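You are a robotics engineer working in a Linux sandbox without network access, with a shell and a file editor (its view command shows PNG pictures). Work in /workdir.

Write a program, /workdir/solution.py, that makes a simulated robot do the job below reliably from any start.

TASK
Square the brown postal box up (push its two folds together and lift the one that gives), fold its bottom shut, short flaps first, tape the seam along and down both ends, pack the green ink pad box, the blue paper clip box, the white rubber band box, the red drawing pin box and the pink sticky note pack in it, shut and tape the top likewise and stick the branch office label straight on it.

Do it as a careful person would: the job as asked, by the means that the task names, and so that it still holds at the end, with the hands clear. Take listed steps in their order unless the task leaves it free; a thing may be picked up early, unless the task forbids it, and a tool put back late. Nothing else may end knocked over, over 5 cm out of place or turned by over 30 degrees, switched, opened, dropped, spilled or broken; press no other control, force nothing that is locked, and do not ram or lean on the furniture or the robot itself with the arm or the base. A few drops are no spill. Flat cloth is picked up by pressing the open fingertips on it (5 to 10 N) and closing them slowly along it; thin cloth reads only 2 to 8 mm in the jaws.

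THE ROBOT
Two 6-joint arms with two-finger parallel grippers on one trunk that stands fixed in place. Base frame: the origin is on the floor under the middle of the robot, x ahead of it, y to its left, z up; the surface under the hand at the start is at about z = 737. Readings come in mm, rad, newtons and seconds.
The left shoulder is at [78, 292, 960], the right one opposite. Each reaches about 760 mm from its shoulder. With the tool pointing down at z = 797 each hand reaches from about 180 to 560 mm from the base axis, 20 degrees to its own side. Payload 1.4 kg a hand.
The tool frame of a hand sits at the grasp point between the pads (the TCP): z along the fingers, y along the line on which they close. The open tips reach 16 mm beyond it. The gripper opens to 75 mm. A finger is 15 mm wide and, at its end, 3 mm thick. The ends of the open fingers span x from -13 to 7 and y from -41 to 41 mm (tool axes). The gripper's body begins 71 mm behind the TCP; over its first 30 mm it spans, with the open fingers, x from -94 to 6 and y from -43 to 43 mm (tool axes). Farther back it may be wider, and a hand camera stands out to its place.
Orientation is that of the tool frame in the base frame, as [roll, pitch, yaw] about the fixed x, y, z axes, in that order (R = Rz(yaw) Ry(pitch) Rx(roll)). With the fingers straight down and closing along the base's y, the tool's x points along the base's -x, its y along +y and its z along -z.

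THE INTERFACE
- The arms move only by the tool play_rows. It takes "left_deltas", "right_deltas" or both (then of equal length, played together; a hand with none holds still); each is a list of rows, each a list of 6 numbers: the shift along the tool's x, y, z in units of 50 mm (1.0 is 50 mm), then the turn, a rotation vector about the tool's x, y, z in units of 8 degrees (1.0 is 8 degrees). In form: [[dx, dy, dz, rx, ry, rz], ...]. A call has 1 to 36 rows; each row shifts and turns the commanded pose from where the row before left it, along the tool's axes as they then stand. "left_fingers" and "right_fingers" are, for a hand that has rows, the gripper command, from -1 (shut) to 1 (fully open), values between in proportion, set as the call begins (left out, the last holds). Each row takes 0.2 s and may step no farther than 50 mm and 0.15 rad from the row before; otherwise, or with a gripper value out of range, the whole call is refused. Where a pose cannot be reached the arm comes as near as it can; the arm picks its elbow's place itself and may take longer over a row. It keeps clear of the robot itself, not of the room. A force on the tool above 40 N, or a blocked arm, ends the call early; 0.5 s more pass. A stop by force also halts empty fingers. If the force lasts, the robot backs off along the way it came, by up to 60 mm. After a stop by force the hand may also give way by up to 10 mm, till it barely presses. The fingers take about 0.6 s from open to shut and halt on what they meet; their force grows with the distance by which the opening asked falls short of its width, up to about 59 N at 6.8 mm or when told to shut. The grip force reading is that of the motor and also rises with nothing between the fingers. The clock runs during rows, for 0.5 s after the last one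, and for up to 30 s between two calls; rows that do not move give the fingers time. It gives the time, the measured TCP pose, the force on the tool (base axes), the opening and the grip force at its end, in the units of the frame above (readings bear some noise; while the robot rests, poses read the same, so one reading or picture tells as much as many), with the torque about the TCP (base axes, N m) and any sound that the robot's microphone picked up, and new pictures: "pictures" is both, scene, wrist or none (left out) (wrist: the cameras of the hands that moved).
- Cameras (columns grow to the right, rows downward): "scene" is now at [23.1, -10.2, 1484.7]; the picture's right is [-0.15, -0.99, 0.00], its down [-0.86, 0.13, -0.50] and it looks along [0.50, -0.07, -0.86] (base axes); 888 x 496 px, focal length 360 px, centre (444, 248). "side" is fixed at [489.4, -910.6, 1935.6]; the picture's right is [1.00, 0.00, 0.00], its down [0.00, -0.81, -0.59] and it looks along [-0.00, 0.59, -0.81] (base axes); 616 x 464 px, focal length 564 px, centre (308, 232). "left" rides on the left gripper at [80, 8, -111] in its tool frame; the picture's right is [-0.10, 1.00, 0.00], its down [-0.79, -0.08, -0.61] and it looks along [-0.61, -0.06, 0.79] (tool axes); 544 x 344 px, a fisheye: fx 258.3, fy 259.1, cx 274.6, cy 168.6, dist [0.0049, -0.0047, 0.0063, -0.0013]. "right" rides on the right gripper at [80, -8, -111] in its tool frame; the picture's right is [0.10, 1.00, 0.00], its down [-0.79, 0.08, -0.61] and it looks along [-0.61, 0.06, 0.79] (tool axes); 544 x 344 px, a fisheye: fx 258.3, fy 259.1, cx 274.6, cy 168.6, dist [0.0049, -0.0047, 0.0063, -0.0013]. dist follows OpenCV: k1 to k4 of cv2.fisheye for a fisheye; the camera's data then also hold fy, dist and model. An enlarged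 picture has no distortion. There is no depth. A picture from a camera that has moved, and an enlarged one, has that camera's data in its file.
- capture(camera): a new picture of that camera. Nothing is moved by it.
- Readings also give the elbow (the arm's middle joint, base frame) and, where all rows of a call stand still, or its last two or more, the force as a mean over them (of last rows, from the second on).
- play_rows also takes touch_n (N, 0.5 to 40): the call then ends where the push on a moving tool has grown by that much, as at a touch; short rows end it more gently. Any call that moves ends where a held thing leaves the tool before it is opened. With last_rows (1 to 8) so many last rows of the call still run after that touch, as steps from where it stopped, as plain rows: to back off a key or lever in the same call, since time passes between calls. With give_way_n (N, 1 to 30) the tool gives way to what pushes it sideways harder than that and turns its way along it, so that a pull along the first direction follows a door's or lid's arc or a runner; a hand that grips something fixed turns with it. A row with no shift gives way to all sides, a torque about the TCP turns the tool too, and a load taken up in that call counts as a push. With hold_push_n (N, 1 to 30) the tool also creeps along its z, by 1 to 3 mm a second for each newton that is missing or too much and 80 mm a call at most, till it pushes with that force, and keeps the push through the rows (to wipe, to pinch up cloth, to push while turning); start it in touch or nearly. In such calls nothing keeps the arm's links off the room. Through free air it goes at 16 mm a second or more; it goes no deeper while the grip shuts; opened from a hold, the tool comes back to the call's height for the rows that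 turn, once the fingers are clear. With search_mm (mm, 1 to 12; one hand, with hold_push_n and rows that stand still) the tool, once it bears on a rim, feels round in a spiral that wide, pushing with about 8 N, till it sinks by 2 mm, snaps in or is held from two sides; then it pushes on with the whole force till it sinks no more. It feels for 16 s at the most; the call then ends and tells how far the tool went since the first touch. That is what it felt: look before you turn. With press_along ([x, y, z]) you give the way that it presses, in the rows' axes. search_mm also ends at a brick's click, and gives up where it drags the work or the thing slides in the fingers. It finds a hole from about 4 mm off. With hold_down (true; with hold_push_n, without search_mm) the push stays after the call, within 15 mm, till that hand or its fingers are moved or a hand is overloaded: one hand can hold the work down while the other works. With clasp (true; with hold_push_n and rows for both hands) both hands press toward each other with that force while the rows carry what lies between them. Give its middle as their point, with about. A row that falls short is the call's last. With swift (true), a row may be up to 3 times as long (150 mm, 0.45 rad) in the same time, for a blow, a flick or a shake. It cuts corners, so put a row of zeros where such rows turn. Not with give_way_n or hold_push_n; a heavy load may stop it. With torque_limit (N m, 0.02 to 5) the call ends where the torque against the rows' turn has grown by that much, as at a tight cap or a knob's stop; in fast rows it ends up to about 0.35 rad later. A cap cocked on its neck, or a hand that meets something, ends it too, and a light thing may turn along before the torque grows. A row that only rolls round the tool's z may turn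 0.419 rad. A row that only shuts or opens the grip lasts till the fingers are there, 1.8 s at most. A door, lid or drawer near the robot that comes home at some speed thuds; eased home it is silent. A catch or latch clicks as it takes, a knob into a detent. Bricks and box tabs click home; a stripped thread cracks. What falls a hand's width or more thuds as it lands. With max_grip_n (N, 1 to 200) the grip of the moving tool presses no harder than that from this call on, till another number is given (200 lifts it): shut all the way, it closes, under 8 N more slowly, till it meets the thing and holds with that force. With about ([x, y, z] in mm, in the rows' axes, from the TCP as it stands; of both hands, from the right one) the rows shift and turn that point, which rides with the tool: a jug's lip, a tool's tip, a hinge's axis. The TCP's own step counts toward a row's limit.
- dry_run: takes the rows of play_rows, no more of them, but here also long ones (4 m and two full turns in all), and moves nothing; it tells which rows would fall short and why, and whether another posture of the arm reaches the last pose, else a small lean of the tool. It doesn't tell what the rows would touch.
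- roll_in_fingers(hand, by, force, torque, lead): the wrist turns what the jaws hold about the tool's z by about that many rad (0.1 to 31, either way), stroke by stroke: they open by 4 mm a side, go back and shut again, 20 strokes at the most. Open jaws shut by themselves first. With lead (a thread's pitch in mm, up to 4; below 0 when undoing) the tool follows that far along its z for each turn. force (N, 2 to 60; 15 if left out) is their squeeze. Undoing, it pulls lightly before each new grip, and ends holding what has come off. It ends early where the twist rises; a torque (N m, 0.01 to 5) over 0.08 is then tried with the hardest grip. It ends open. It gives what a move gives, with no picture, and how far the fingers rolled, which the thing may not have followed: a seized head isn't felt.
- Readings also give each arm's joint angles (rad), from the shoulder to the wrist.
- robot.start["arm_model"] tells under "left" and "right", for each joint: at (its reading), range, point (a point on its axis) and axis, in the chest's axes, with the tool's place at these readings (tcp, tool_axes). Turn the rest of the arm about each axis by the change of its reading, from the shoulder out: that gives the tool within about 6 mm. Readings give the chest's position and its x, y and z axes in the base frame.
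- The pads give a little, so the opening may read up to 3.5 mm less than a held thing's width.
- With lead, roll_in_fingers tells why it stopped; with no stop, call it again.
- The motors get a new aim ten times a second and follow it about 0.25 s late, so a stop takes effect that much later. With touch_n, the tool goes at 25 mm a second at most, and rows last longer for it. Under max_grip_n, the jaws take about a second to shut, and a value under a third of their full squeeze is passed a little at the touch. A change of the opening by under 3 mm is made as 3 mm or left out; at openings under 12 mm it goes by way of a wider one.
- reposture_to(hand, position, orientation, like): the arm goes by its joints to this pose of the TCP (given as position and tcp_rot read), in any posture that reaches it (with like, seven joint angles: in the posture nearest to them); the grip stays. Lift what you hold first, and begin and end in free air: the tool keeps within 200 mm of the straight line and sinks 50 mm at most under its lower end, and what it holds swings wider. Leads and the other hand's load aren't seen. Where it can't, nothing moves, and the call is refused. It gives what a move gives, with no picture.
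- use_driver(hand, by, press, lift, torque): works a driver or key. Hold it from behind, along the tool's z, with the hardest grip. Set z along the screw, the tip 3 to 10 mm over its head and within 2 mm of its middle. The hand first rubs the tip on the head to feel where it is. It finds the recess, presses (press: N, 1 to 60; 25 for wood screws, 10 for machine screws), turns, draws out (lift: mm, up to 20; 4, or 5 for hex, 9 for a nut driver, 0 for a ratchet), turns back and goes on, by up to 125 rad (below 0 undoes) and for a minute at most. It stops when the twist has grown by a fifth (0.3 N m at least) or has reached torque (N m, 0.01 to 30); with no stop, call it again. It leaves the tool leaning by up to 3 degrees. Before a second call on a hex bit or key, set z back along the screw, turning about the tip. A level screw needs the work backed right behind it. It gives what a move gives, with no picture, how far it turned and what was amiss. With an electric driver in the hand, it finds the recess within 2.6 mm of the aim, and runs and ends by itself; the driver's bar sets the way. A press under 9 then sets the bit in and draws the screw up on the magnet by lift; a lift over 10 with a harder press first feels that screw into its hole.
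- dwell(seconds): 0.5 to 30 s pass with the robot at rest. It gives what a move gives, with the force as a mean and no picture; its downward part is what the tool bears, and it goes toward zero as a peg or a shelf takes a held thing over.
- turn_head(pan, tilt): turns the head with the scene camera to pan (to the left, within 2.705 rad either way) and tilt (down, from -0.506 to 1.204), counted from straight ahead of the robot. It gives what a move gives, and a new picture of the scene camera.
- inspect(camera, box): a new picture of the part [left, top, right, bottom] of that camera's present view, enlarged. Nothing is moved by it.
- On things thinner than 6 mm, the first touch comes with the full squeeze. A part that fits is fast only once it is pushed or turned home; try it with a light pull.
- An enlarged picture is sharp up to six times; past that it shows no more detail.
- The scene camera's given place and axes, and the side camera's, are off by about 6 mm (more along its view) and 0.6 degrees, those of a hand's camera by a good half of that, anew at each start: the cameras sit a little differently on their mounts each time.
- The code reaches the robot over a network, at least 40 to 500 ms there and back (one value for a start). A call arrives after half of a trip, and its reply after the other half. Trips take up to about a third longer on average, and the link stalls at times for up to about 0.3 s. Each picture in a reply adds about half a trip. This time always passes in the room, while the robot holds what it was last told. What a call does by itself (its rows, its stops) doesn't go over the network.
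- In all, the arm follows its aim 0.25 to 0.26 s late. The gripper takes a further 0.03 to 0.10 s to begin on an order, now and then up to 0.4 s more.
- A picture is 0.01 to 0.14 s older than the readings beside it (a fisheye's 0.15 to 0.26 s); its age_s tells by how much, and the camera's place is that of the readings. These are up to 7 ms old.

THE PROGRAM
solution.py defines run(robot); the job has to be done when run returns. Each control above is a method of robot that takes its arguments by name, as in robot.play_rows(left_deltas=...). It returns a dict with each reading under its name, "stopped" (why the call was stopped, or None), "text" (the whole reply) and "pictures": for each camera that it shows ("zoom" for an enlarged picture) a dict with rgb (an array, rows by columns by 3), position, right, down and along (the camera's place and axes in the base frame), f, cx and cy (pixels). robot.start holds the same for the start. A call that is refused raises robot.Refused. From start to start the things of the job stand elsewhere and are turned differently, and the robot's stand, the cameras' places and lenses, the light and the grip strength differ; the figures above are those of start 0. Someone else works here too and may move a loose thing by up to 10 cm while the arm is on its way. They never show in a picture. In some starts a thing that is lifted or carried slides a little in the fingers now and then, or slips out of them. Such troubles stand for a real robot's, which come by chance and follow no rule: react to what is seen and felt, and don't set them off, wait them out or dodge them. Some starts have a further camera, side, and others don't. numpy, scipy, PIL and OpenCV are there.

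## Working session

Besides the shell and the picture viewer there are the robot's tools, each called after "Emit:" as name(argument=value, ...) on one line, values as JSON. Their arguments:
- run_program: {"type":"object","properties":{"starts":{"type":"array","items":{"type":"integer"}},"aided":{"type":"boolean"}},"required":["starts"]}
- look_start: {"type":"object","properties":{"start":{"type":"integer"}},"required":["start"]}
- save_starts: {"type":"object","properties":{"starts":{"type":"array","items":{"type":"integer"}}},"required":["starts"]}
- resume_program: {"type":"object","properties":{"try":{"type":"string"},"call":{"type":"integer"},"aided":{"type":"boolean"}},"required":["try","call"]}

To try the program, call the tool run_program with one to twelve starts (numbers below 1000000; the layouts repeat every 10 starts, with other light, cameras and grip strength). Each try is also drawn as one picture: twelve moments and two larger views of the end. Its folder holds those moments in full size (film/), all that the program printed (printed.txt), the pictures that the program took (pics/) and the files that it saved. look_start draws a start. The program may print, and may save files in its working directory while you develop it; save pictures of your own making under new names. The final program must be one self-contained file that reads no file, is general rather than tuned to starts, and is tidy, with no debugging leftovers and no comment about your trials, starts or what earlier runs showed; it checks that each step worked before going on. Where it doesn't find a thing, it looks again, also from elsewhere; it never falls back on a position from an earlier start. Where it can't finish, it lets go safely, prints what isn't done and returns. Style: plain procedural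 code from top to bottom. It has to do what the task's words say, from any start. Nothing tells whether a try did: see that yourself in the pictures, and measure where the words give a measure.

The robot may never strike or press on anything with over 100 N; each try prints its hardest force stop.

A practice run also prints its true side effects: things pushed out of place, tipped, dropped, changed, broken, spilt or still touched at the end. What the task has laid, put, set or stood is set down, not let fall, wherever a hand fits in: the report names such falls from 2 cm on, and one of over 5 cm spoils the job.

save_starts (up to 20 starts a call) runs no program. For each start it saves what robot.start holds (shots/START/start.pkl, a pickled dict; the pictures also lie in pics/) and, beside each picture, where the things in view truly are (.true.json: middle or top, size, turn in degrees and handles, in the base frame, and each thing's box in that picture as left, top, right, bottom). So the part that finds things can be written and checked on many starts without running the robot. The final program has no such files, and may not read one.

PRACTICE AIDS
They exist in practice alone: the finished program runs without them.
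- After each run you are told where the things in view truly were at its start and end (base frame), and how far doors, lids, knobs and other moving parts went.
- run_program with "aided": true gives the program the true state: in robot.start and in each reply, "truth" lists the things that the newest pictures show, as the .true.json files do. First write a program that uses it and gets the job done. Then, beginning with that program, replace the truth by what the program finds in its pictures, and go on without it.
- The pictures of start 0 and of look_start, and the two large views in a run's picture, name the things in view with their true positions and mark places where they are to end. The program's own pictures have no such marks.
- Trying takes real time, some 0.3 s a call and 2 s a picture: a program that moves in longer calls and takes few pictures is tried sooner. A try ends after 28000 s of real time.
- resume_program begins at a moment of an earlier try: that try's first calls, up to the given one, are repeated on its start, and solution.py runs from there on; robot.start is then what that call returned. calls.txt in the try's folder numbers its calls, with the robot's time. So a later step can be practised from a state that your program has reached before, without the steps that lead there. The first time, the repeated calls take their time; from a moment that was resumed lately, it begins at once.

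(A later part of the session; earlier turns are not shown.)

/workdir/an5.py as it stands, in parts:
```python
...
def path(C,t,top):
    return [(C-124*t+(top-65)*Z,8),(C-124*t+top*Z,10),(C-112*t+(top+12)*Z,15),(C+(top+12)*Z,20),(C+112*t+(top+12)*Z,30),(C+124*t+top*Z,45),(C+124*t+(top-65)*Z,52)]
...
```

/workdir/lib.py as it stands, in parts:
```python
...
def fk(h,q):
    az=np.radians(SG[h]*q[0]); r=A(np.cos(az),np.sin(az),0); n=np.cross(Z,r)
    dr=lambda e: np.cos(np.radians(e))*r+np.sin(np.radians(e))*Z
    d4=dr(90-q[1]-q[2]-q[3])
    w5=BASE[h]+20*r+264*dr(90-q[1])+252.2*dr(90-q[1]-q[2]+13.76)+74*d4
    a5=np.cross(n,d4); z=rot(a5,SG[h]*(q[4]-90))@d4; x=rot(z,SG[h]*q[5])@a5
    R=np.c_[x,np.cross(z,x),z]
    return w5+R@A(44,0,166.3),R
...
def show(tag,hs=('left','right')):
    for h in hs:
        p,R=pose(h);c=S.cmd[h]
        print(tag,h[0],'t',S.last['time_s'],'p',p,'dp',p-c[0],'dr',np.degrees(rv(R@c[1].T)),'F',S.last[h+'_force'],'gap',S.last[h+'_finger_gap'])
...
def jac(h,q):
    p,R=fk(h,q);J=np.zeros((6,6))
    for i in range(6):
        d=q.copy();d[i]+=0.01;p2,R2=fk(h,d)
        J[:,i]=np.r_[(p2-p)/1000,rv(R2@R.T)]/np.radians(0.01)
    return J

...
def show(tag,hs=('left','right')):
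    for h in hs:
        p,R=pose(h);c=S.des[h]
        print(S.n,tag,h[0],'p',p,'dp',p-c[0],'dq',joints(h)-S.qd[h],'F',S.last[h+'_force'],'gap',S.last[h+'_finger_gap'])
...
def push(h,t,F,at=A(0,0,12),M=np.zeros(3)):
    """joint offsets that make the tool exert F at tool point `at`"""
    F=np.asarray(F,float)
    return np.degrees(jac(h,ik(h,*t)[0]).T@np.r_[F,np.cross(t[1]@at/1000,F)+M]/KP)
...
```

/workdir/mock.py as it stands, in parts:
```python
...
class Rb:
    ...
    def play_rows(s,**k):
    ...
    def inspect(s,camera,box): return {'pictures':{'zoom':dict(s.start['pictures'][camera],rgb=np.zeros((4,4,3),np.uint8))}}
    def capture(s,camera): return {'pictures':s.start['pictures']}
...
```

View /workdir/v/a.png

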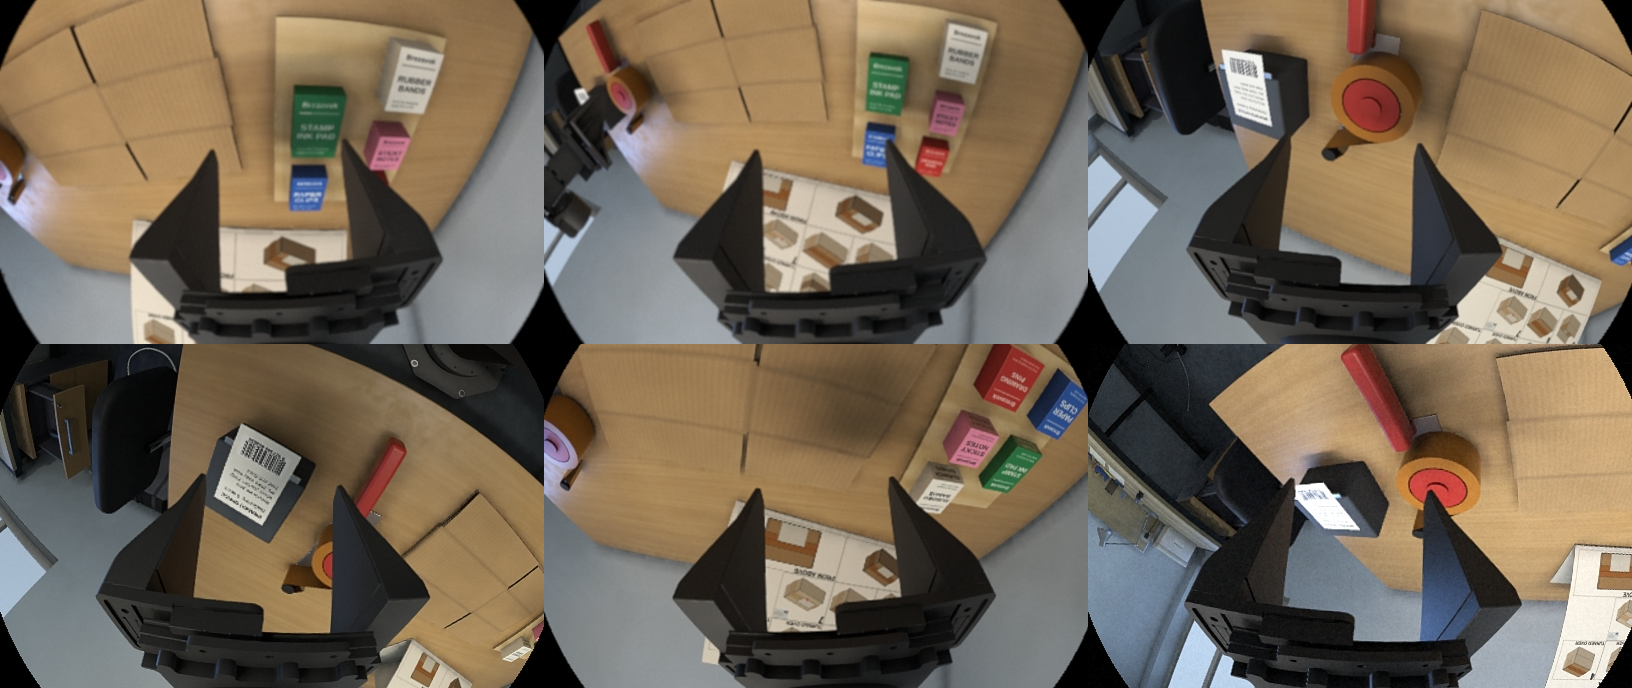

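```bash
mkdir -p /workdir/src /workdir/old; cd /workdir; mv an?.py old/; cat > src/00_basics.py <<'E'
"""Squares up a flat postal box, shuts and tapes its bottom, packs it, shuts and tapes its top and labels it.

Lengths are in mm, angles in degrees and forces in N. Places are in the base frame unless told otherwise.
"""
import itertools
from collections import namedtuple
from types import SimpleNamespace

import cv2
import numpy as np
from scipy.spatial.transform import Rotation

S = SimpleNamespace()  # all that is known about the robot and the room during a run


class Failed(Exception):
    """A step of the job did not work."""


# ---------------------------------------------------------------- geometry

X, Y, Z = np.eye(3)
NIL = np.zeros(3)


def vec(*values):
    return np.array(values, float)


def cos(angle):
    return np.cos(np.radians(angle))


def sin(angle):
    return np.sin(np.radians(angle))


def atan2(y, x):
    return np.degrees(np.arctan2(y, x))


def wrap(angle, period=360):
    return (angle + period / 2) % period - period / 2


def dot(a, b):
    return (a * b).sum(-1)


def norm(v):
    return np.sqrt(dot(v, v))


def unit(v):
    return v / (norm(v)[..., None] + 1e-12)


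def level(azimuth):
    """The horizontal unit vector with this azimuth."""
    return np.stack([cos(azimuth), sin(azimuth), np.zeros(np.shape(azimuth))], -1)


def azimuth(v):
    return atan2(v[..., 1], v[..., 0])


def turn(axis, angle=1.0):
    """The rotation by angle about a unit axis, or by a rotation vector alone."""
    return Rotation.from_rotvec(np.radians(axis * angle)).as_matrix()


def turn_vector(R):
    return np.degrees(Rotation.from_matrix(R).as_rotvec())


def axes(z, x):
    """The frame with this z axis whose x axis is as near to x as it can be."""
    z = unit(z)
    x = unit(x - z * (x @ z))
    return np.stack([x, np.cross(z, x), z], -1)
E
cat > src/10_arm.py <<'E'
# ---------------------------------------------------------------- the arms

HANDS = ("left", "right")
SIDE = {"left": -1, "right": 1}
SHOULDER = {"left": vec(60, 300, 960), "right": vec(60, -300, 960)}
UPPER_ARM, FOREARM, WRIST_LINK, ELBOW_BEND = 264, 252.2, 74, 13.76
WRIST_TO_TCP = vec(44, 0, 166.3)
JOINT_MIN, JOINT_MAX = vec(-148, -88, 24, -88, 10, -118), vec(173, 118, 172, 88, 170, 118)
SOFTNESS = np.degrees(1 / vec(80, 80, 80, 10, 10, 10))  # lag of each motor, degrees per N m
FRICTION = vec(0.3, 1.0, 0.82, 0.5, 0.68, 0.54)  # lag of each motor while it moves
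# How the true joints differ from their readings: offset, flex per N m, play; then the camera's seat.
USUAL_ERROR = np.array([[0] * 6, [0.08, 0.08, 0.08, 1, 1, 1], [0.15, 0.05, 0.05, 0.07, 0.07, 0.07], [0] * 6])
ERROR_SPREAD = np.array([[3] * 6, [0.01, 0.04, 0.04, 0.4, 0.4, 0.3], [0.1] * 6, [4, 4, 4, 0.4, 0.4, 0.4]])
TIP = vec(0, 0, 16)

# The tool point `at` is to be at p, with the tool's axes R, and to push with `force`.
Aim = namedtuple("Aim", "p R force at", defaults=(NIL, TIP))


def shifted(aim, by):
    """The aim moved by a vector, without its push."""
    return Aim(aim.p + by, aim.R, NIL, aim.at)


def pushing(aim, force):
    return aim._replace(force=force)


def posture(hand, q):
    """Forward kinematics: the TCP, the tool's axes, and each joint's pivot and axis."""
    side = SIDE[hand]
    out = level(side * q[..., 0])
    across = np.cross(Z, out)
    pitch = np.cumsum(q[..., 1:4], -1) - vec(0, ELBOW_BEND, 0)
    links = [sin(pitch[..., i, None]) * out + cos(pitch[..., i, None]) * Z for i in range(3)]
    shoulder = SHOULDER[hand] + 20 * out
    elbow = shoulder + UPPER_ARM * links[0]
    wrist = elbow + FOREARM * links[1]
    knuckle = wrist + WRIST_LINK * links[2]
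    hinge = np.cross(across, links[2])
    swing, roll = side * (q[..., 4, None] - 90), side * q[..., 5, None]
    z = cos(swing) * links[2] - sin(swing) * across
    x = cos(roll) * hinge + sin(roll) * np.cross(z, hinge)
    R = np.stack([x, np.cross(z, x), z], -1)
    pivots = np.stack([shoulder - 20 * out, shoulder, elbow, wrist, knuckle, knuckle], -2)
    joint_axes = np.stack([side * Z + 0 * z, across, across, across, side * hinge, side * z], -2)
    return SimpleNamespace(p=knuckle + R @ WRIST_TO_TCP, R=R, pivots=pivots, axes=joint_axes)


def joints_for(hand, aims):
    """Inverse kinematics: the joint angles for a list of aims, and how far each is within the arm's range."""
    R = np.array([aim.R for aim in aims])
    knuckle = np.array([aim.p - aim.R @ (aim.at + WRIST_TO_TCP) for aim in aims])
    heading = azimuth(knuckle - SHOULDER[hand])
    out = level(heading)
    across = np.cross(Z, out)
    x, z = R[..., 0], R[..., 2]
    link = unit(z - across * dot(z, across)[:, None])
    span = knuckle - WRIST_LINK * link - SHOULDER[hand] - 20 * out
    bend = np.degrees(np.arccos(np.clip((dot(span, span) - UPPER_ARM**2 - FOREARM**2) / (2 * UPPER_ARM * FOREARM), -1, 1)))
    q2 = 90 - atan2(span[:, 2], dot(span, out)) - atan2(FOREARM * sin(bend), UPPER_ARM + FOREARM * cos(bend))
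    q3 = bend + ELBOW_BEND
    q4 = wrap(90 - q2 - q3 - atan2(link[:, 2], dot(link, out)))
    hinge = np.cross(across, link)
    swing = atan2(-dot(z, across), dot(z, link))
    roll = atan2(dot(np.cross(hinge, x), z), dot(hinge, x))
    side = SIDE[hand]
    q = np.stack([side * heading, q2, q3, q4, 90 + side * swing, side * roll], -1)
    return q, np.minimum(np.minimum(q - JOINT_MIN, JOINT_MAX - q).min(-1), (512 - norm(span)) / 2)


def torques(arm, point, force):
    """What a force at a point does to each joint, in N m."""
    return dot(arm.axes, np.cross(point[..., None, :] - arm.pivots, force[..., None, :])) / 1000


def weight_torques(arm):
    """What the arm's own weight does to each joint."""
    pivots = np.moveaxis(arm.pivots, -2, 0)
    parts = [((pivots[i] + pivots[i + 1]) / 2, weight, i) for i, weight in ((1, 12), (2, 9), (3, 4.5), (4, 4))]
    parts.append((arm.p + arm.R @ vec(-32, 0, -90), 6, 5))
    return sum(torques(arm, point, -weight * Z) * (np.arange(6) <= last) for point, weight, last in parts)


def reading_error(hand, q, heading, error):
    """By how much the unloaded joints truly stand beyond their readings."""
    return error[0] + error[1] * weight_torques(posture(hand, q)) - error[2] * heading


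def load_torques(hand, arm):
    load = S.arm[hand].load
    return torques(arm, arm.p + arm.R @ load.centre, load.weight * Z) if load else 0
E
cat > src/20_motion.py <<'E'
# ---------------------------------------------------------------- moving and feeling

# What a hand carries: its weight and, in the tool's frame, its centre and the balls that cover it.
Load = namedtuple("Load", "weight centre balls")


def read_pose(hand):
    return vec(*S.reply[hand + "_position"]), Rotation.from_euler("xyz", S.reply[hand + "_tcp_rot"]).as_matrix()


def read_joints(hand):
    return joints_for(hand, [Aim(*read_pose(hand), at=NIL)])[0][0]


def gap(hand):
    return S.reply[hand + "_finger_gap"]


def take_over(hand):
    """Carry on from where the arm is read to stand."""
    arm = S.arm[hand]
    arm.sent = Aim(*read_pose(hand), at=NIL)
    arm.heading = np.zeros(6)
    arm.q = read_joints(hand) + reading_error(hand, read_joints(hand), arm.heading, arm.error)
    now = posture(hand, arm.q)
    arm.aim = Aim(now.p, now.R, at=NIL)


def feel(hand, at=None):
    """Where the tool truly is and with what force it pushes, from the lag of its motors."""
    arm = S.arm[hand]
    at = arm.aim.at if at is None else at
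    q = read_joints(hand)
    lag = joints_for(hand, [arm.sent])[0][0] - q - 0.8 * FRICTION * arm.heading
    q = q + reading_error(hand, arm.q, arm.heading, arm.error)
    now = posture(hand, q)
    carried = load_torques(hand, now)
    levers = torques(now, now.p + now.R @ at, np.eye(3)).T
    rows = np.vstack([levers * (SOFTNESS / FRICTION)[:, None], np.eye(3) / 20])
    force = np.linalg.lstsq(rows, np.r_[(lag - SOFTNESS * carried) / FRICTION, NIL], rcond=None)[0]
    now = posture(hand, q - arm.error[1] * (levers @ force + carried))
    return Aim(now.p + now.R @ at, now.R, force, at)


def blend(a, b, count):
    """Even steps from the aim a to the aim b."""
    swing = turn_vector(a.R.T @ b.R)
    return [Aim(a.p + (b.p - a.p) * s, a.R @ turn(swing, s), a.force + (b.force - a.force) * s, a.at + (b.at - a.at) * s)
            for s in np.arange(1, count + 1) / count]


def step_count(a, b, mm, deg):
    shift = norm(b.p - a.p - a.R @ (b.at - a.at))
    return int(np.ceil(max(shift / mm, norm(turn_vector(a.R.T @ b.R)) / deg, norm(b.force - a.force) / 4, 1e-6)))


def commands(hand, aims):
    """The poses to ask for so that the soft arm truly follows the aims and pushes as they say."""
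    arm = S.arm[hand]
    q = joints_for(hand, aims)[0]
    headings = []
    for step in np.diff(q, axis=0, prepend=[arm.q]):
        arm.heading = arm.heading + (np.sign(step) - arm.heading) * np.minimum(1, abs(step) / 0.4)
        headings.append(arm.heading)
    arm.q, arm.aim = q[-1], aims[-1]
    poses = posture(hand, q)
    effort = torques(poses, np.array([a.p for a in aims]), np.array([a.force for a in aims])) + load_torques(hand, poses)
    q = q - reading_error(hand, q, np.array(headings), arm.error) + FRICTION * headings + (SOFTNESS + arm.error[1]) * effort
    poses = posture(hand, np.clip(q, JOINT_MIN, JOINT_MAX))
    return [Aim(p, R, at=NIL) for p, R in zip(poses.p, poses.R)]


def play(paths, gaps=None, **options):
    """Send one aim a row for each hand in paths; gaps sets the fingers as the first row begins."""
    rows = {hand: [] for hand in paths}
    for goals in zip(*[commands(hand, aims) for hand, aims in paths.items()]):
        count = max(step_count(S.arm[hand].sent, goal, 49, 8.4) for hand, goal in zip(paths, goals))
        for hand, goal in zip(paths, goals):
            for pose in blend(S.arm[hand].sent, goal, count):
                last, S.arm[hand].sent = S.arm[hand].sent, pose
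                rows[hand].append(np.r_[(pose.p - last.p) @ last.R / 50, turn_vector(last.R.T @ pose.R) / 8].tolist())
    for hand, opening in (gaps or {}).items():
        S.arm[hand].gap = opening
        options[hand + "_fingers"] = float(opening / 37.5 - 1)
    for first in range(0, max(map(len, rows.values())), 36):
        S.reply = S.robot.play_rows(**{hand + "_deltas": rows[hand][first:first + 36] for hand in rows}, **options)
        if S.reply["stopped"]:
            for hand in paths:
                take_over(hand)
            raise Failed("the move was stopped: " + str(S.reply["stopped"]))


def move(paths, mm=25, deg=6, rest=1, **options):
    """Go straight through lists of aims, one for each hand; the hands pass their n-th aims together."""
    rows = {hand: [S.arm[hand].aim] for hand in paths}
    for index in range(max(map(len, paths.values()))):
        goals = {hand: aims[min(index, len(aims) - 1)] for hand, aims in paths.items()}
        count = max(step_count(rows[hand][-1], goal, mm, deg) for hand, goal in goals.items())
        for hand, goal in goals.items():
            rows[hand] += blend(rows[hand][-1], goal, count)
    play({hand: aims[1:] + aims[-1:] * rest for hand, aims in rows.items()}, **options)


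def fingers(hand, opening, rows=3, **options):
    play({hand: [S.arm[hand].aim] * rows}, gaps={hand: opening}, **options)


def settle(*hands, within=1.2):
    """Nudge joints that friction has left short, till the free tools are where they are meant to be."""
    for _ in range(3):
        astray = []
        for hand in hands:
            arm = S.arm[hand]
            meant = posture(hand, arm.q)
            q = read_joints(hand) + reading_error(hand, arm.q, arm.heading, arm.error) - arm.error[1] * load_torques(hand, meant)
            if norm(posture(hand, q).p - meant.p) > within:
                short = arm.q - q
                lead = np.sign(short) * np.maximum(np.sign(short) * (arm.heading + short / FRICTION), 0.7)
                arm.heading = np.where(abs(short) > 0.07, np.clip(lead, -2.5, 2.5), arm.heading)
                astray.append(hand)
        if not astray:
            return
        play({hand: [S.arm[hand].aim] * 2 for hand in astray})
E
cat > src/30_plan.py <<'E'
# ---------------------------------------------------------------- keeping clear of things

Solid = namedtuple("Solid", "centre R half")
# Balls (x, y, z, radius) that cover the gripper's body and camera, and one finger from its pad outward.
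HAND_BALLS = np.array([(x, y, -86, 27) for x in (-16, -72) for y in (-21, 21)]
                      + [(-44, 0, -122, 34), (10, 0, -126, 15), (38, 0, -126, 15), (64, 0, -126, 15), (89, 0, -123, 27)], float)
FINGER_BALLS = np.array([(-2, 2, 10, 6), (-6, 2, -8, 12), (-10, 0, -32, 17), (-36, 0, -36, 15), (-14, -4, -58, 20), (-58, -4, -60, 20)], float)


def cover(hand, q):
    """Balls that cover the arm and its load: their centres for each set of joint angles, and their radii."""
    arm = S.arm[hand]
    poses = posture(hand, q)
    finger = FINGER_BALLS + vec(0, arm.gap / 2, 0, 0)
    balls = np.vstack([HAND_BALLS, finger, finger * vec(1, -1, 1, 1)] + ([arm.load.balls] if arm.load else []))
    centres, radii = [poses.p[:, None] + balls[:, :3] @ poses.R.transpose(0, 2, 1)], [balls[:, 3]]
    for joint, count, radius in ((1, 4, 48), (2, 5, 40), (3, 2, 36)):
        along = np.arange(1, count + 1)[:, None] / count
        centres.append(poses.pivots[:, joint, None] * (1 - along) + poses.pivots[:, joint + 1, None] * along)
        radii.append([radius] * count)
    return np.concatenate(centres, 1), np.concatenate(radii)


def distance(solid, points):
    beyond = abs((points - solid.centre) @ solid.R) - solid.half
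    return norm(np.maximum(beyond, 0)) + np.minimum(beyond.max(-1), 0)


def clearance(q, touching=()):
    """The least room around the arms for each row of joint angles in q, which holds them by hand."""
    covers = {hand: cover(hand, angles) for hand, angles in q.items()}
    room = np.inf
    for centres, radii in covers.values():
        for name, solid in S.solids.items():
            if name not in touching:
                room = np.minimum(room, (distance(solid, centres) - radii).min(1))
        thick = radii > (16 if "table" in touching else 0)
        room = np.minimum(room, (centres[..., 2] - radii - S.table)[:, thick].min(1))
    return room


def between_arms(q):
    """The room between the two arms for each row of joint angles."""
    (a, a_radii), (b, b_radii) = [cover(hand, q[hand]) for hand in HANDS]
    squares = dot(a, a)[:, :, None] + dot(b, b)[:, None] - 2 * a @ b.transpose(0, 2, 1)
    return (np.sqrt(abs(squares)) - a_radii[:, None] - b_radii).min((1, 2))


def ease(paths, touching=()):
    """How easily the arms can follow these aims: the least of their spare range (degrees) and room (mm)."""
    solved = {hand: joints_for(hand, aims) for hand, aims in paths.items()}
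    spare = min(margin.min() for _, margin in solved.values())
    if spare < -15:
        return spare
    q = {hand: angles for hand, (angles, _) in solved.items()}
    room = clearance(q, touching).min()
    return min(spare, room, between_arms(q).min() if len(q) == 2 else room)


def easiest(choices, paths_for, touching=(), enough=12):
    """The first of the choices whose paths are easy enough, else the easiest one."""
    best, best_ease = None, -np.inf
    for choice in choices:
        value = ease(paths_for(choice), touching)
        if value > best_ease:
            best, best_ease = choice, value
        if value >= enough:
            break
    if best_ease < -4:
        raise Failed("the arms have no room or reach for the next move")
    return best


def by_preference(*ranges):
    """All combinations of the values, those with early values first."""
    picks = sorted(itertools.product(*[range(len(values)) for values in ranges]), key=lambda pick: sum(i * i for i in pick))
    return [tuple(values[i] for values, i in zip(ranges, pick)) for pick in picks]


PACE = vec(4.5, 5, 6, 7, 7, 8)  # how far each joint goes in one row of a free move


def travel(goals, rest=1, pace=1.0, **options):
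    """Take the hands through free air to their goals, round whatever is in the way."""
    for hand, opening in options.get("gaps", {}).items():
        S.arm[hand].gap = opening
    start = np.array([S.arm[hand].q for hand in HANDS])
    end = np.array([joints_for(hand, [goals[hand]])[0][0] if hand in goals else S.arm[hand].q for hand in HANDS])
    moving = np.array([[hand in goals] for hand in HANDS])

    def rows_of(stops):
        legs = [np.linspace(a, b, int(np.ceil((abs(b - a) / PACE).max() / pace)) + 1)[1:] for a, b in zip(stops, stops[1:])]
        return np.concatenate([[stops[0]]] + legs)

    def shortfall(rows):
        rows = np.insert(rows, np.arange(1, len(rows)), (rows[1:] + rows[:-1]) / 2, 0)
        q = dict(zip(HANDS, rows.transpose(1, 0, 2)))
        room = np.minimum(clearance({hand: q[hand] for hand in goals}), between_arms(q))
        ramp = 2.0 * np.arange(len(rows)) - 2
        return (np.minimum(22, np.minimum(room[0] + ramp, room[-1] + ramp[::-1])) - room).max()

    random = np.random.default_rng(0)
    routes = [[start, end]]
    for spread in np.linspace(3, 35, 500):
        shares = np.sort(random.uniform(-0.2, 1.2, (2, 2, 1)), 0).clip(0, 1)[:random.integers(1, 3)]
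        detours = start + (end - start) * shares + moving * spread * (random.normal(size=(len(shares), 2, 6)) * 0.6 - vec(0, 0.7, 0.3, 0, 0, 0))
        routes.append([start, *np.where(moving, np.clip(detours, JOINT_MIN + 8, JOINT_MAX - 8), start), end])
    best, least = None, np.inf
    for rows in sorted(map(rows_of, routes), key=len):
        value = shortfall(rows)
        if value < least:
            best, least = rows, value
        if value <= 0:
            break
    if least > 15:
        raise Failed("there is no free way for the arms")
    paths = {}
    for hand, goal in goals.items():
        poses = posture(hand, best[1:-1, HANDS.index(hand)])
        paths[hand] = [Aim(p, R, at=NIL) for p, R in zip(poses.p, poses.R)] + [goal] * (1 + rest)
    play(paths, **options)
E
python3 - <<'E'
import json
t=json.load(open('/workdir/shots/6/pics/000_scene.true.json'))['things']
for x in t:
    if 'moves' in x: print({k:v for k,v in x.items() if k not in('box','centre','handles')})
import pickle
for s in range(20):
    r=pickle.load(open(f'/workdir/shots/{s}/start.pkl','rb'));c=r['pictures']['scene']
    print(s,r['left_position'],r['right_position'],r['chest position'],c['position'],c['rgb'].shape[:2],c['f'],'side' in r['pictures'],c.get('model'))
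E
```

```text
{'name': 'brown postal box back bottom flap', 'moves': 'turns', 'axis': [0.05, -1.0, 0.0], 'pivot': [415.0, -123.0, 753.0], 'now': 0.0, 'shut_open': [90.0, 0.0]}
{'name': 'brown postal box right bottom flap', 'moves': 'turns', 'axis': [-0.05, 1.0, -0.03], 'pivot': [421.0, -158.0, 746.0], 'now': -0.0, 'shut_open': [90.0, 0.0]}
{'name': 'brown postal box front bottom flap', 'moves': 'turns', 'axis': [-0.05, 1.0, 0.0], 'pivot': [407.0, 27.0, 744.0], 'now': 0.0, 'shut_open': [90.0, 0.0]}
{'name': 'brown postal box left bottom flap', 'moves': 'turns', 'axis': [0.05, -1.0, 0.03], 'pivot': [409.0, 62.0, 750.0], 'now': 0.0, 'shut_open': [90.0, 0.0]}
{'name': 'brown postal box back wall', 'moves': 'turns', 'axis': [-1.0, -0.05, 0.0], 'pivot': [467.0, -230.0, 751.0], 'now': 178.0, 'shut_open': [90.0, 0.0]}
{'name': 'brown postal box right wall', 'moves': 'turns', 'axis': [-1.0, -0.05, 0.0], 'pivot': [459.0, -81.0, 745.0], 'now': 2.0, 'shut_open': [90.0, 0.0]}
{'name': 'brown postal box left wall', 'moves': 'turns', 'axis': [-1.0, -0.05, 0.0], 'pivot': [455.0, -11.0, 751.0], 'now': 2.0, 'shut_open': [90.0, 0.0]}
0 [278.0, 184.6, 1010.9] [269.7, -38.9, 951.6] [0.1, 0.0, 959.9] [  23.1  -10.2 1484.7] (496, 888) 360.5 True None
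1 [359.3, 345.9, 959.8] [268.9, 9.6, 960.6] [0.1, -0.2, 960.0] [  17.8 -869.8 2244.8] (496, 888) 681.4 True None
2 [342.4, 361.6, 963.5] [269.9, 7.8, 964.2] [-0.1, 0.1, 960.0] [ 986.1 -439.6 1530.4] (496, 888) 543.2 True None
3 [179.4, 524.6, 962.9] [268.5, 26.5, 965.5] [-0.0, 0.1, 959.9] [ 341.8 -811.6 1963.3] (496, 888) 624.3 True None
4 [156.8, 534.1, 992.5] [265.6, 49.7, 946.6] [-0.0, -0.1, 960.1] [  39.3 -739.3 2321.1] (496, 888) 681.4 True None
5 [288.3, 401.7, 991.4] [269.1, 2.9, 948.5] [-0.0, 0.2, 960.1] [ 276.2 -697.2 1532.9] (496, 888) 523.1 True None
6 [333.1, 272.1, 1001.0] [268.4, -73.4, 1019.8] [0.0, 0.1, 959.8] [ -70.3 -702.6 1389.8] (496, 888) 681.4 True None
7 [313.3, 243.4, 983.0] [317.6, -101.1, 945.8] [-0.0, 0.0, 960.2] [ 650.9 -685.9 1588.3] (496, 888) 508.2 True None
8 [347.8, 189.6, 949.1] [320.0, -84.1, 950.3] [0.0, 0.0, 960.1] [ 744.7 -876.1 1901.4] (496, 888) 681.4 True None
9 [292.1, 161.0, 982.7] [252.1, -97.2, 1004.2] [0.0, 0.1, 960.1] [ -433.1 -1280.9  1818.2] (496, 888) 681.4 True None
10 [327.2, 221.1, 955.3] [268.8, -45.5, 955.7] [0.0, -0.2, 960.1] [ 629.4 -671.5 1649.1] (496, 888) 465.3 True None
11 [170.1, 528.4, 1005.0] [269.7, 8.7, 959.6] [0.1, 0.2, 960.1] [ 336.7 -547.  1640.2] (496, 888) 447.3 True None
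12 [271.1, 404.0, 946.9] [266.4, 39.9, 949.0] [0.1, 0.1, 960.0] [ 693.8 -452.1 1669.5] (496, 888) 420.0 True None
13 [180.2, 526.0, 985.5] [269.1, -16.4, 989.9] [-0.0, 0.1, 960.1] [ 776.6 -632.1 1595.9] (496, 888) 554.0 True None
14 [158.8, 548.9, 955.2] [269.5, 21.0, 953.9] [0.0, -0.1, 960.0] [ 716.  -543.3 1584.9] (496, 888) 455.8 True None
15 [162.7, 532.1, 945.7] [268.7, 5.5, 951.1] [-0.1, 0.2, 960.2] [ -362.6 -1736.5  2025.3] (496, 888) 681.4 True None
16 [322.0, 230.6, 958.4] [320.3, -90.5, 959.0] [-0.1, 0.1, 960.2] [ 812.3  329.2 1674.2] (496, 888) 537.9 True None
17 [316.4, 237.8, 946.4] [357.3, -473.5, 946.5] [0.0, 0.2, 960.1] [ 659.4 -676.1 1594.1] (496, 888) 511.8 True None
18 [289.8, 165.3, 999.1] [317.6, -93.0, 959.4] [0.0, -0.2, 960.0] [  23.4  -11.  1485.2] (496, 888) 366.3 True None
19 [310.4, 128.1, 945.0] [299.1, -143.8, 973.8] [-0.1, -0.1, 960.1] [  471.1 -1026.3  1858. ] (496, 888) 602.5 True None
```

```bash
cd /workdir; cat > build.py <<'E'
import glob
s='\n\n'.join(open(f).read() for f in sorted(glob.glob('/workdir/src/*.py')))
open('/workdir/job.py','w').write(s)
E
python3 build.py; cat > old/pick_survey.py <<'E'
import sys;sys.path.insert(0,'/workdir')
from job import *
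import lib
np.set_printoptions(precision=1,suppress=True,linewidth=200)
q=vec(20,10,100,40,70,30)
for h in HANDS:
    a=posture(h,q);b=lib.fk(h,q);print(a.p-b[0],abs(a.R-b[1]).max(),joints_for(h,[Aim(a.p,a.R,at=NIL)])[0]-q)
    print(torques(a,a.p,X)-lib.jac(h,q)[0])
S.arm={h:SimpleNamespace(gap=75,load=None) for h in HANDS};S.table=835
S.solids={'platform':Solid(vec(-32,0,595),np.eye(3),vec(200,390,200)),'card':Solid(vec(745,0,870),np.eye(3),vec(200,450,150)),
 'mast':Solid(vec(0,0,1100),np.eye(3),vec(50,50,400)),'other':Solid(vec(300,400,1100),np.eye(3),vec(600,400,500))}
rng=np.random.default_rng(1);h='right'
def view(target,d,az,dip,roll):
    w=cos(dip)*level(az)-sin(dip)*Z;R=axes(w,level(roll))@turn(Y,20)
    return Aim(target-d*w,R,at=vec(80,0,-111))
fixed=[view(vec(500,-60,740),400,35,68,180),view(vec(490,-300,740),400,0,72,180),view(vec(460,-500,740),400,-25,70,170)]
C=[view(vec(rng.uniform(420,560),rng.uniform(-400,50),740),rng.uniform(280,480),rng.uniform(-90,130),rng.uniform(36,85),rng.uniform(0,360)) for _ in range(12000)]
q,m=joints_for(h,fixed+C);c=clearance({h:q});print(q[:3],m[:3],c[:3]);ok=(m>8)&(c>25);ok[:3]=True;q=q[ok];print(len(q))
def J(q,at,mount):
    a=posture(h,q);p=a.p+a.R@at;j=np.concatenate([np.cross(a.axes,p[:,None]-a.pivots)*np.pi/180,a.axes],2).transpose(0,2,1)
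    M=np.zeros((len(q),6,6));M[:,:3,:3]=M[:,3:,3:]=a.R*mount
    W=np.tile(np.eye(6),(len(q),1,1));W[:,:3,3:]=np.cross(np.eye(3),(p-vec(450,0,740))[:,None]).transpose(0,2,1)*np.pi/180
    return np.concatenate([j,j*weight_torques(a)[:,None],M,W],2)
Jc=J(q,vec(80,0,-111),1)/vec(.7,.7,.7,.12,.12,.12)[:,None];I=Jc.transpose(0,2,1)@Jc
Wk=[Aim(vec(rng.uniform(350,550),rng.uniform(-450,100),rng.uniform(745,950)),axes(cos(d)*level(rng.uniform(-10,100))-sin(d)*Z,rng.normal(size=3))) for d in rng.uniform(0,90,2000)]
qw,m=joints_for(h,Wk);qw=qw[m>5];Jw=J(qw,TIP,0)[:,:3];G=(Jw.transpose(0,2,1)@Jw).mean(0)
H0=np.diag(1/np.r_[ERROR_SPREAD[[0,1,3]].ravel(),5,5,5,.5,2,.5]**2)
def tour(s): return (abs(np.diff(q[s],axis=0))/PACE).max(1).sum()*.2
def cost(s): return np.sqrt(np.trace(np.linalg.solve(H0+I[s].sum(0),G)))
s=[0,1,2]+list(rng.integers(3,len(q),10));f=lambda s:cost(s)+.006*tour(s);b=f(s)
for it in range(60000):
    t=list(s);i,j=rng.integers(1,13,2)
    if it%3==0: t.insert(i,t.pop(j))
    elif t[i]>2: t[i]=rng.integers(3,len(q))
    v=f(t)
    if v<b+.004*(1-it/50000)*rng.random(): s,b=t,v
print(cost(s),tour(s));print(q[s].round().astype(int).tolist());a=posture(h,q[s]);print(np.c_[a.p,a.R[:,:,2]*10])
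E
python3 old/pick_survey.py
```

```text
[-0. -0.  0.] 3.3306690738754696e-16 [[ 0.  0.  0. -0. -0.  0.]]
[ 0.  0.  0.  0.  0. -0.]
[-0.  0.  0.] 3.3306690738754696e-16 [[ 0.  0.  0. -0. -0.  0.]]
[ 0.  0.  0.  0.  0. -0.]
[[ 17.8  58.2  13.8 106.   76.9  17.8]
 [  0.   43.   39.3  99.7  90.    0. ]
 [-21.7  40.4  44.2  94.9  95.4 -11.7]] [-18.  -11.7  -6.9] [24.2 41.6 59.7]
1549
0.7771041767980955 16.725621775987587
[[18, 58, 14, 106, 77, 18], [0, 43, 39, 100, 90, 0], [-22, 40, 44, 95, 95, -12], [27, 29, 92, 45, 66, -60], [27, 29, 92, 45, 66, -60], [60, 2, 153, 8, 150, -103], [60, 2, 153, 8, 150, -103], [14, -44, 145, 47, 108, -21], [6, 29, 80, 71, 109, 94], [-2, 12, 131, 4, 43, 109], [-24, -23, 148, 13, 72, 88], [-70, 16, 144, 69, 34, 9], [-70, 16, 144, 69, 34, 9]]
[[ 449.2 -121.5  997.4   -0.4    2.3   -9.7]
 [ 442.5 -300.  1006.7   -0.3   -0.   -10. ]
 [ 411.6 -466.2 1004.4   -0.3   -0.9  -10. ]
 [ 425.8  -77.8  875.6    0.1    4.7   -8.8]
 [ 425.8  -77.8  875.6    0.1    4.7   -8.8]
 [ 317.6 -181.7  912.8    8.2   -3.    -4.8]
 [ 317.6 -181.7  912.8    8.2   -3.    -4.8]
 [ 245.4 -325.   948.8    5.7   -1.9   -8. ]
 [ 461.8 -272.1  919.6    0.3   -3.3   -9.4]
 [ 434.5 -163.   938.6    4.     7.2   -5.7]
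 [ 367.2 -334.5  945.1    7.     0.2   -7.1]
 [ 220.8 -326.5  930.9    6.3    6.9   -3.7]
 [ 220.8 -326.5  930.9    6.3    6.9   -3.7]]
```

```bash
cd /workdir; sed -i 's/^fixed=.*/fixed=[view(vec(520,-50,740),400,35,58,200),view(vec(500,-300,740),400,0,62,180),view(vec(460,-500,740),400,-27,62,160)]/; s/^    v=f(t)$/    if (abs(q[t][:,None]-q[t]).max(2)+99*np.eye(13)).min()<22: continue\n    v=f(t)/; s/b=f(s)$/b=9/' old/pick_survey.py; python3 old/pick_survey.py | tail -20
cat > src/40_camera.py <<'E'
# ---------------------------------------------------------------- pictures

CAMERA_SEAT = vec(80, 0, -111)


def view_of(picture, camera):
    """A picture with its lens and its place as read; a hand's picture also keeps the arm's posture."""
    view = SimpleNamespace(camera=camera, rgb=picture["rgb"], centre=vec(picture["cx"], picture["cy"]),
                           focal=vec(picture["f"], picture.get("fy", picture["f"])),
                           bend=picture["dist"] if picture.get("model") == "fisheye" else None)
    view.seat = vec(*picture["position"]), axes(vec(*picture["along"]), vec(*picture["right"]))
    if camera in HANDS:
        arm, (p, R) = S.arm[camera], read_pose(camera)
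        view.seat = (view.seat[0] - p) @ R, R.T @ view.seat[1]
        now = posture(camera, arm.q)
        view.q, view.heading = read_joints(camera), arm.heading.clip(-1, 1)
        view.effort = torques(now, arm.aim.p, arm.aim.force) + load_torques(camera, now)
    place_view(view, S.arm[camera].error if camera in HANDS else S.scene_error)
    return view


def place_view(view, error):
    """Work out where a picture was truly taken from."""
    p, R = view.seat[0] + error[3, :3], turn(error[3, 3:]) @ view.seat[1]
    if view.camera in HANDS:
        q = view.q + reading_error(view.camera, view.q, view.heading, error) - error[1] * view.effort
        view.tool = posture(view.camera, q)
        p, R = view.tool.p + view.tool.R @ p, view.tool.R @ R
    view.p, view.R = p, R


def fisheye_stretch(view, angle):
    return 1 + sum(k * angle ** (2 * i + 2) for i, k in enumerate(view.bend))


def project(view, points):
    """The pixels at which points show."""
    local = (points - view.p) @ view.R
    if view.bend is None:
        scale = 1 / np.maximum(local[..., 2], 1e-3)
    else:
        aside = norm(local[..., :2]) + 1e-9
        angle = np.minimum(np.arctan2(aside, local[..., 2]), 1.7)
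        scale = angle * fisheye_stretch(view, angle) / aside
    return view.centre + view.focal * local[..., :2] * scale[..., None]


def sight(view, pixels):
    """The unit rays through pixels, in the camera's own axes."""
    flat = (pixels - view.centre) / view.focal
    depth = np.ones(flat.shape[:-1])
    if view.bend is not None:
        angle = radius = norm(flat) + 1e-9
        for _ in range(4):
            angle = radius / fisheye_stretch(view, angle)
        depth = radius / np.tan(angle)
    return unit(np.concatenate([flat, depth[..., None]], -1))


def at_height(view, pixels, height):
    """Where the rays through pixels meet a level plane."""
    rays = sight(view, pixels) @ view.R.T
    return view.p + rays * ((height - view.p[2]) / np.minimum(rays[..., 2], -1e-3))[..., None]


def sample(image, pixels):
    """The image's values at a two-dimensional array of pixels."""
    return cv2.remap(image, pixels.clip(-9, 9999).astype(np.float32), None, cv2.INTER_LINEAR)


def photo(camera):
    """A new picture; the arms are to be at rest."""
    S.view[camera] = view_of(S.robot.capture(camera=camera)["pictures"][camera], camera)
    return S.view[camera]


def close_up(camera, point, radius):
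    """A new, enlarged picture of what lies round a point."""
    whole = S.view[camera]
    size = vec(*whole.rgb.shape[1::-1])
    half = size / 2 * min(1, 2 * whole.focal[0] * radius / norm(point - whole.p) / size[1])
    middle = np.clip(project(whole, point), half, size - half)
    reply = S.robot.inspect(camera=camera, box=[int(value) for value in np.r_[middle - half, middle + half]])
    return view_of(reply["pictures"]["zoom"], camera)


def looking_at(point, reach, heading, dip, roll):
    """The aim that shows a point clear of the fingers, seen along a heading and dip, the camera on the side roll."""
    ray = cos(dip) * level(heading) - sin(dip) * Z
    return Aim(point - reach * ray, axes(ray, level(roll)) @ turn(Y, 20), at=CAMERA_SEAT)


def look_from(goals):
    """Take the hands to these aims and return their pictures from there."""
    travel(goals, rest=4, pictures="wrist")
    for hand in goals:
        S.view[hand] = view_of(S.reply["pictures"][hand], hand)
    return [S.view[hand] for hand in goals]
E
```

```text
[ 0.  0.  0.  0.  0. -0.]
[[ 21.4  32.6  60.6  75.6  81.2   3.1]
 [  0.   19.1  78.   74.9  90.    0. ]
 [-23.6  20.7  76.   75.3  93.2  -4.1]] [12.4 13.1 12.7] [40.2 78.1 93.6]
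1549
1.3102695228982397 20.33944307569199
[[21, 33, 61, 76, 81, 3], [0, 19, 78, 75, 90, 0], [-24, 21, 76, 75, 93, -4], [-9, 15, 103, 59, 65, -48], [3, -8, 143, 7, 63, 69], [45, -26, 143, 38, 120, -61], [14, 3, 99, 65, 97, -70], [29, 11, 123, 25, 131, -100], [-7, -27, 136, 46, 65, -21], [12, 29, 65, 77, 68, 53], [0, 17, 97, 56, 78, 2], [27, 4, 100, 55, 92, 56], [-5, -4, 127, 26, 93, -1]]
[[ 434.6 -123.5  986.4    1.2    2.1   -9.7]
 [ 406.9 -300.   994.4    1.4    0.    -9.9]
 [ 379.1 -453.   994.2    1.1   -1.1   -9.9]
 [ 378.8 -308.8  912.8    1.2    4.1   -9. ]
 [ 363.8 -174.1  918.8    5.2    4.8   -7.1]
 [ 292.7 -235.4  949.5    6.1   -1.1   -7.8]
 [ 386.2 -282.6  997.5    2.3   -0.7   -9.7]
 [ 437.6 -248.6  929.3    5.4   -4.4   -7.1]
 [ 275.3 -271.2  942.5    4.2    3.7   -8.3]
 [ 438.2 -123.2 1020.1    0.7    4.1   -9.1]
 [ 402.3 -264.3  926.2    1.7    2.1   -9.6]
 [ 358.9 -109.9  990.     3.3    1.4   -9.3]
 [ 380.8 -336.   911.5    5.    -1.    -8.6]]
```

```bash
cd /workdir; sed -i 's/min()<22/min()<20/' old/pick_survey.py; python3 old/pick_survey.py | tail -15
```

```text
0.7689566648279713 22.184863922744945
[[21, 33, 61, 76, 81, 3], [32, 36, 77, 79, 123, 56], [19, 24, 93, 63, 113, 104], [10, -9, 155, -12, 58, 87], [-27, -34, 158, 12, 72, 99], [-70, 16, 144, 69, 34, 9], [-57, 47, 76, 79, 36, 105], [-24, 21, 76, 75, 93, -4], [0, 19, 78, 75, 90, 0], [27, 29, 92, 45, 66, -60], [14, 19, 88, 62, 61, -100], [60, 2, 153, 8, 150, -103], [115, 4, 163, 73, 132, -19]]
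[[ 434.6 -123.5  986.4    1.2    2.1   -9.7]
 [ 393.3 -165.9  912.3    1.5   -5.5   -8.2]
 [ 433.9 -198.3  901.1    1.4   -3.7   -9.2]
 [ 333.1 -123.5  914.6    5.1    6.3   -5.9]
 [ 340.4 -339.5  940.9    7.3   -0.3   -6.8]
 [ 220.8 -326.5  930.9    6.3    6.9   -3.7]
 [ 415.1 -558.2  920.9    5.6    6.3   -5.4]
 [ 379.1 -453.   994.2    1.1   -1.1   -9.9]
 [ 406.9 -300.   994.4    1.4    0.    -9.9]
 [ 425.8  -77.8  875.6    0.1    4.7   -8.8]
 [ 447.2 -160.4  960.     0.4    5.1   -8.6]
 [ 317.6 -181.7  912.8    8.2   -3.    -4.8]
 [ 184.2 -277.5  939.4    8.8   -3.    -3.7]]
```

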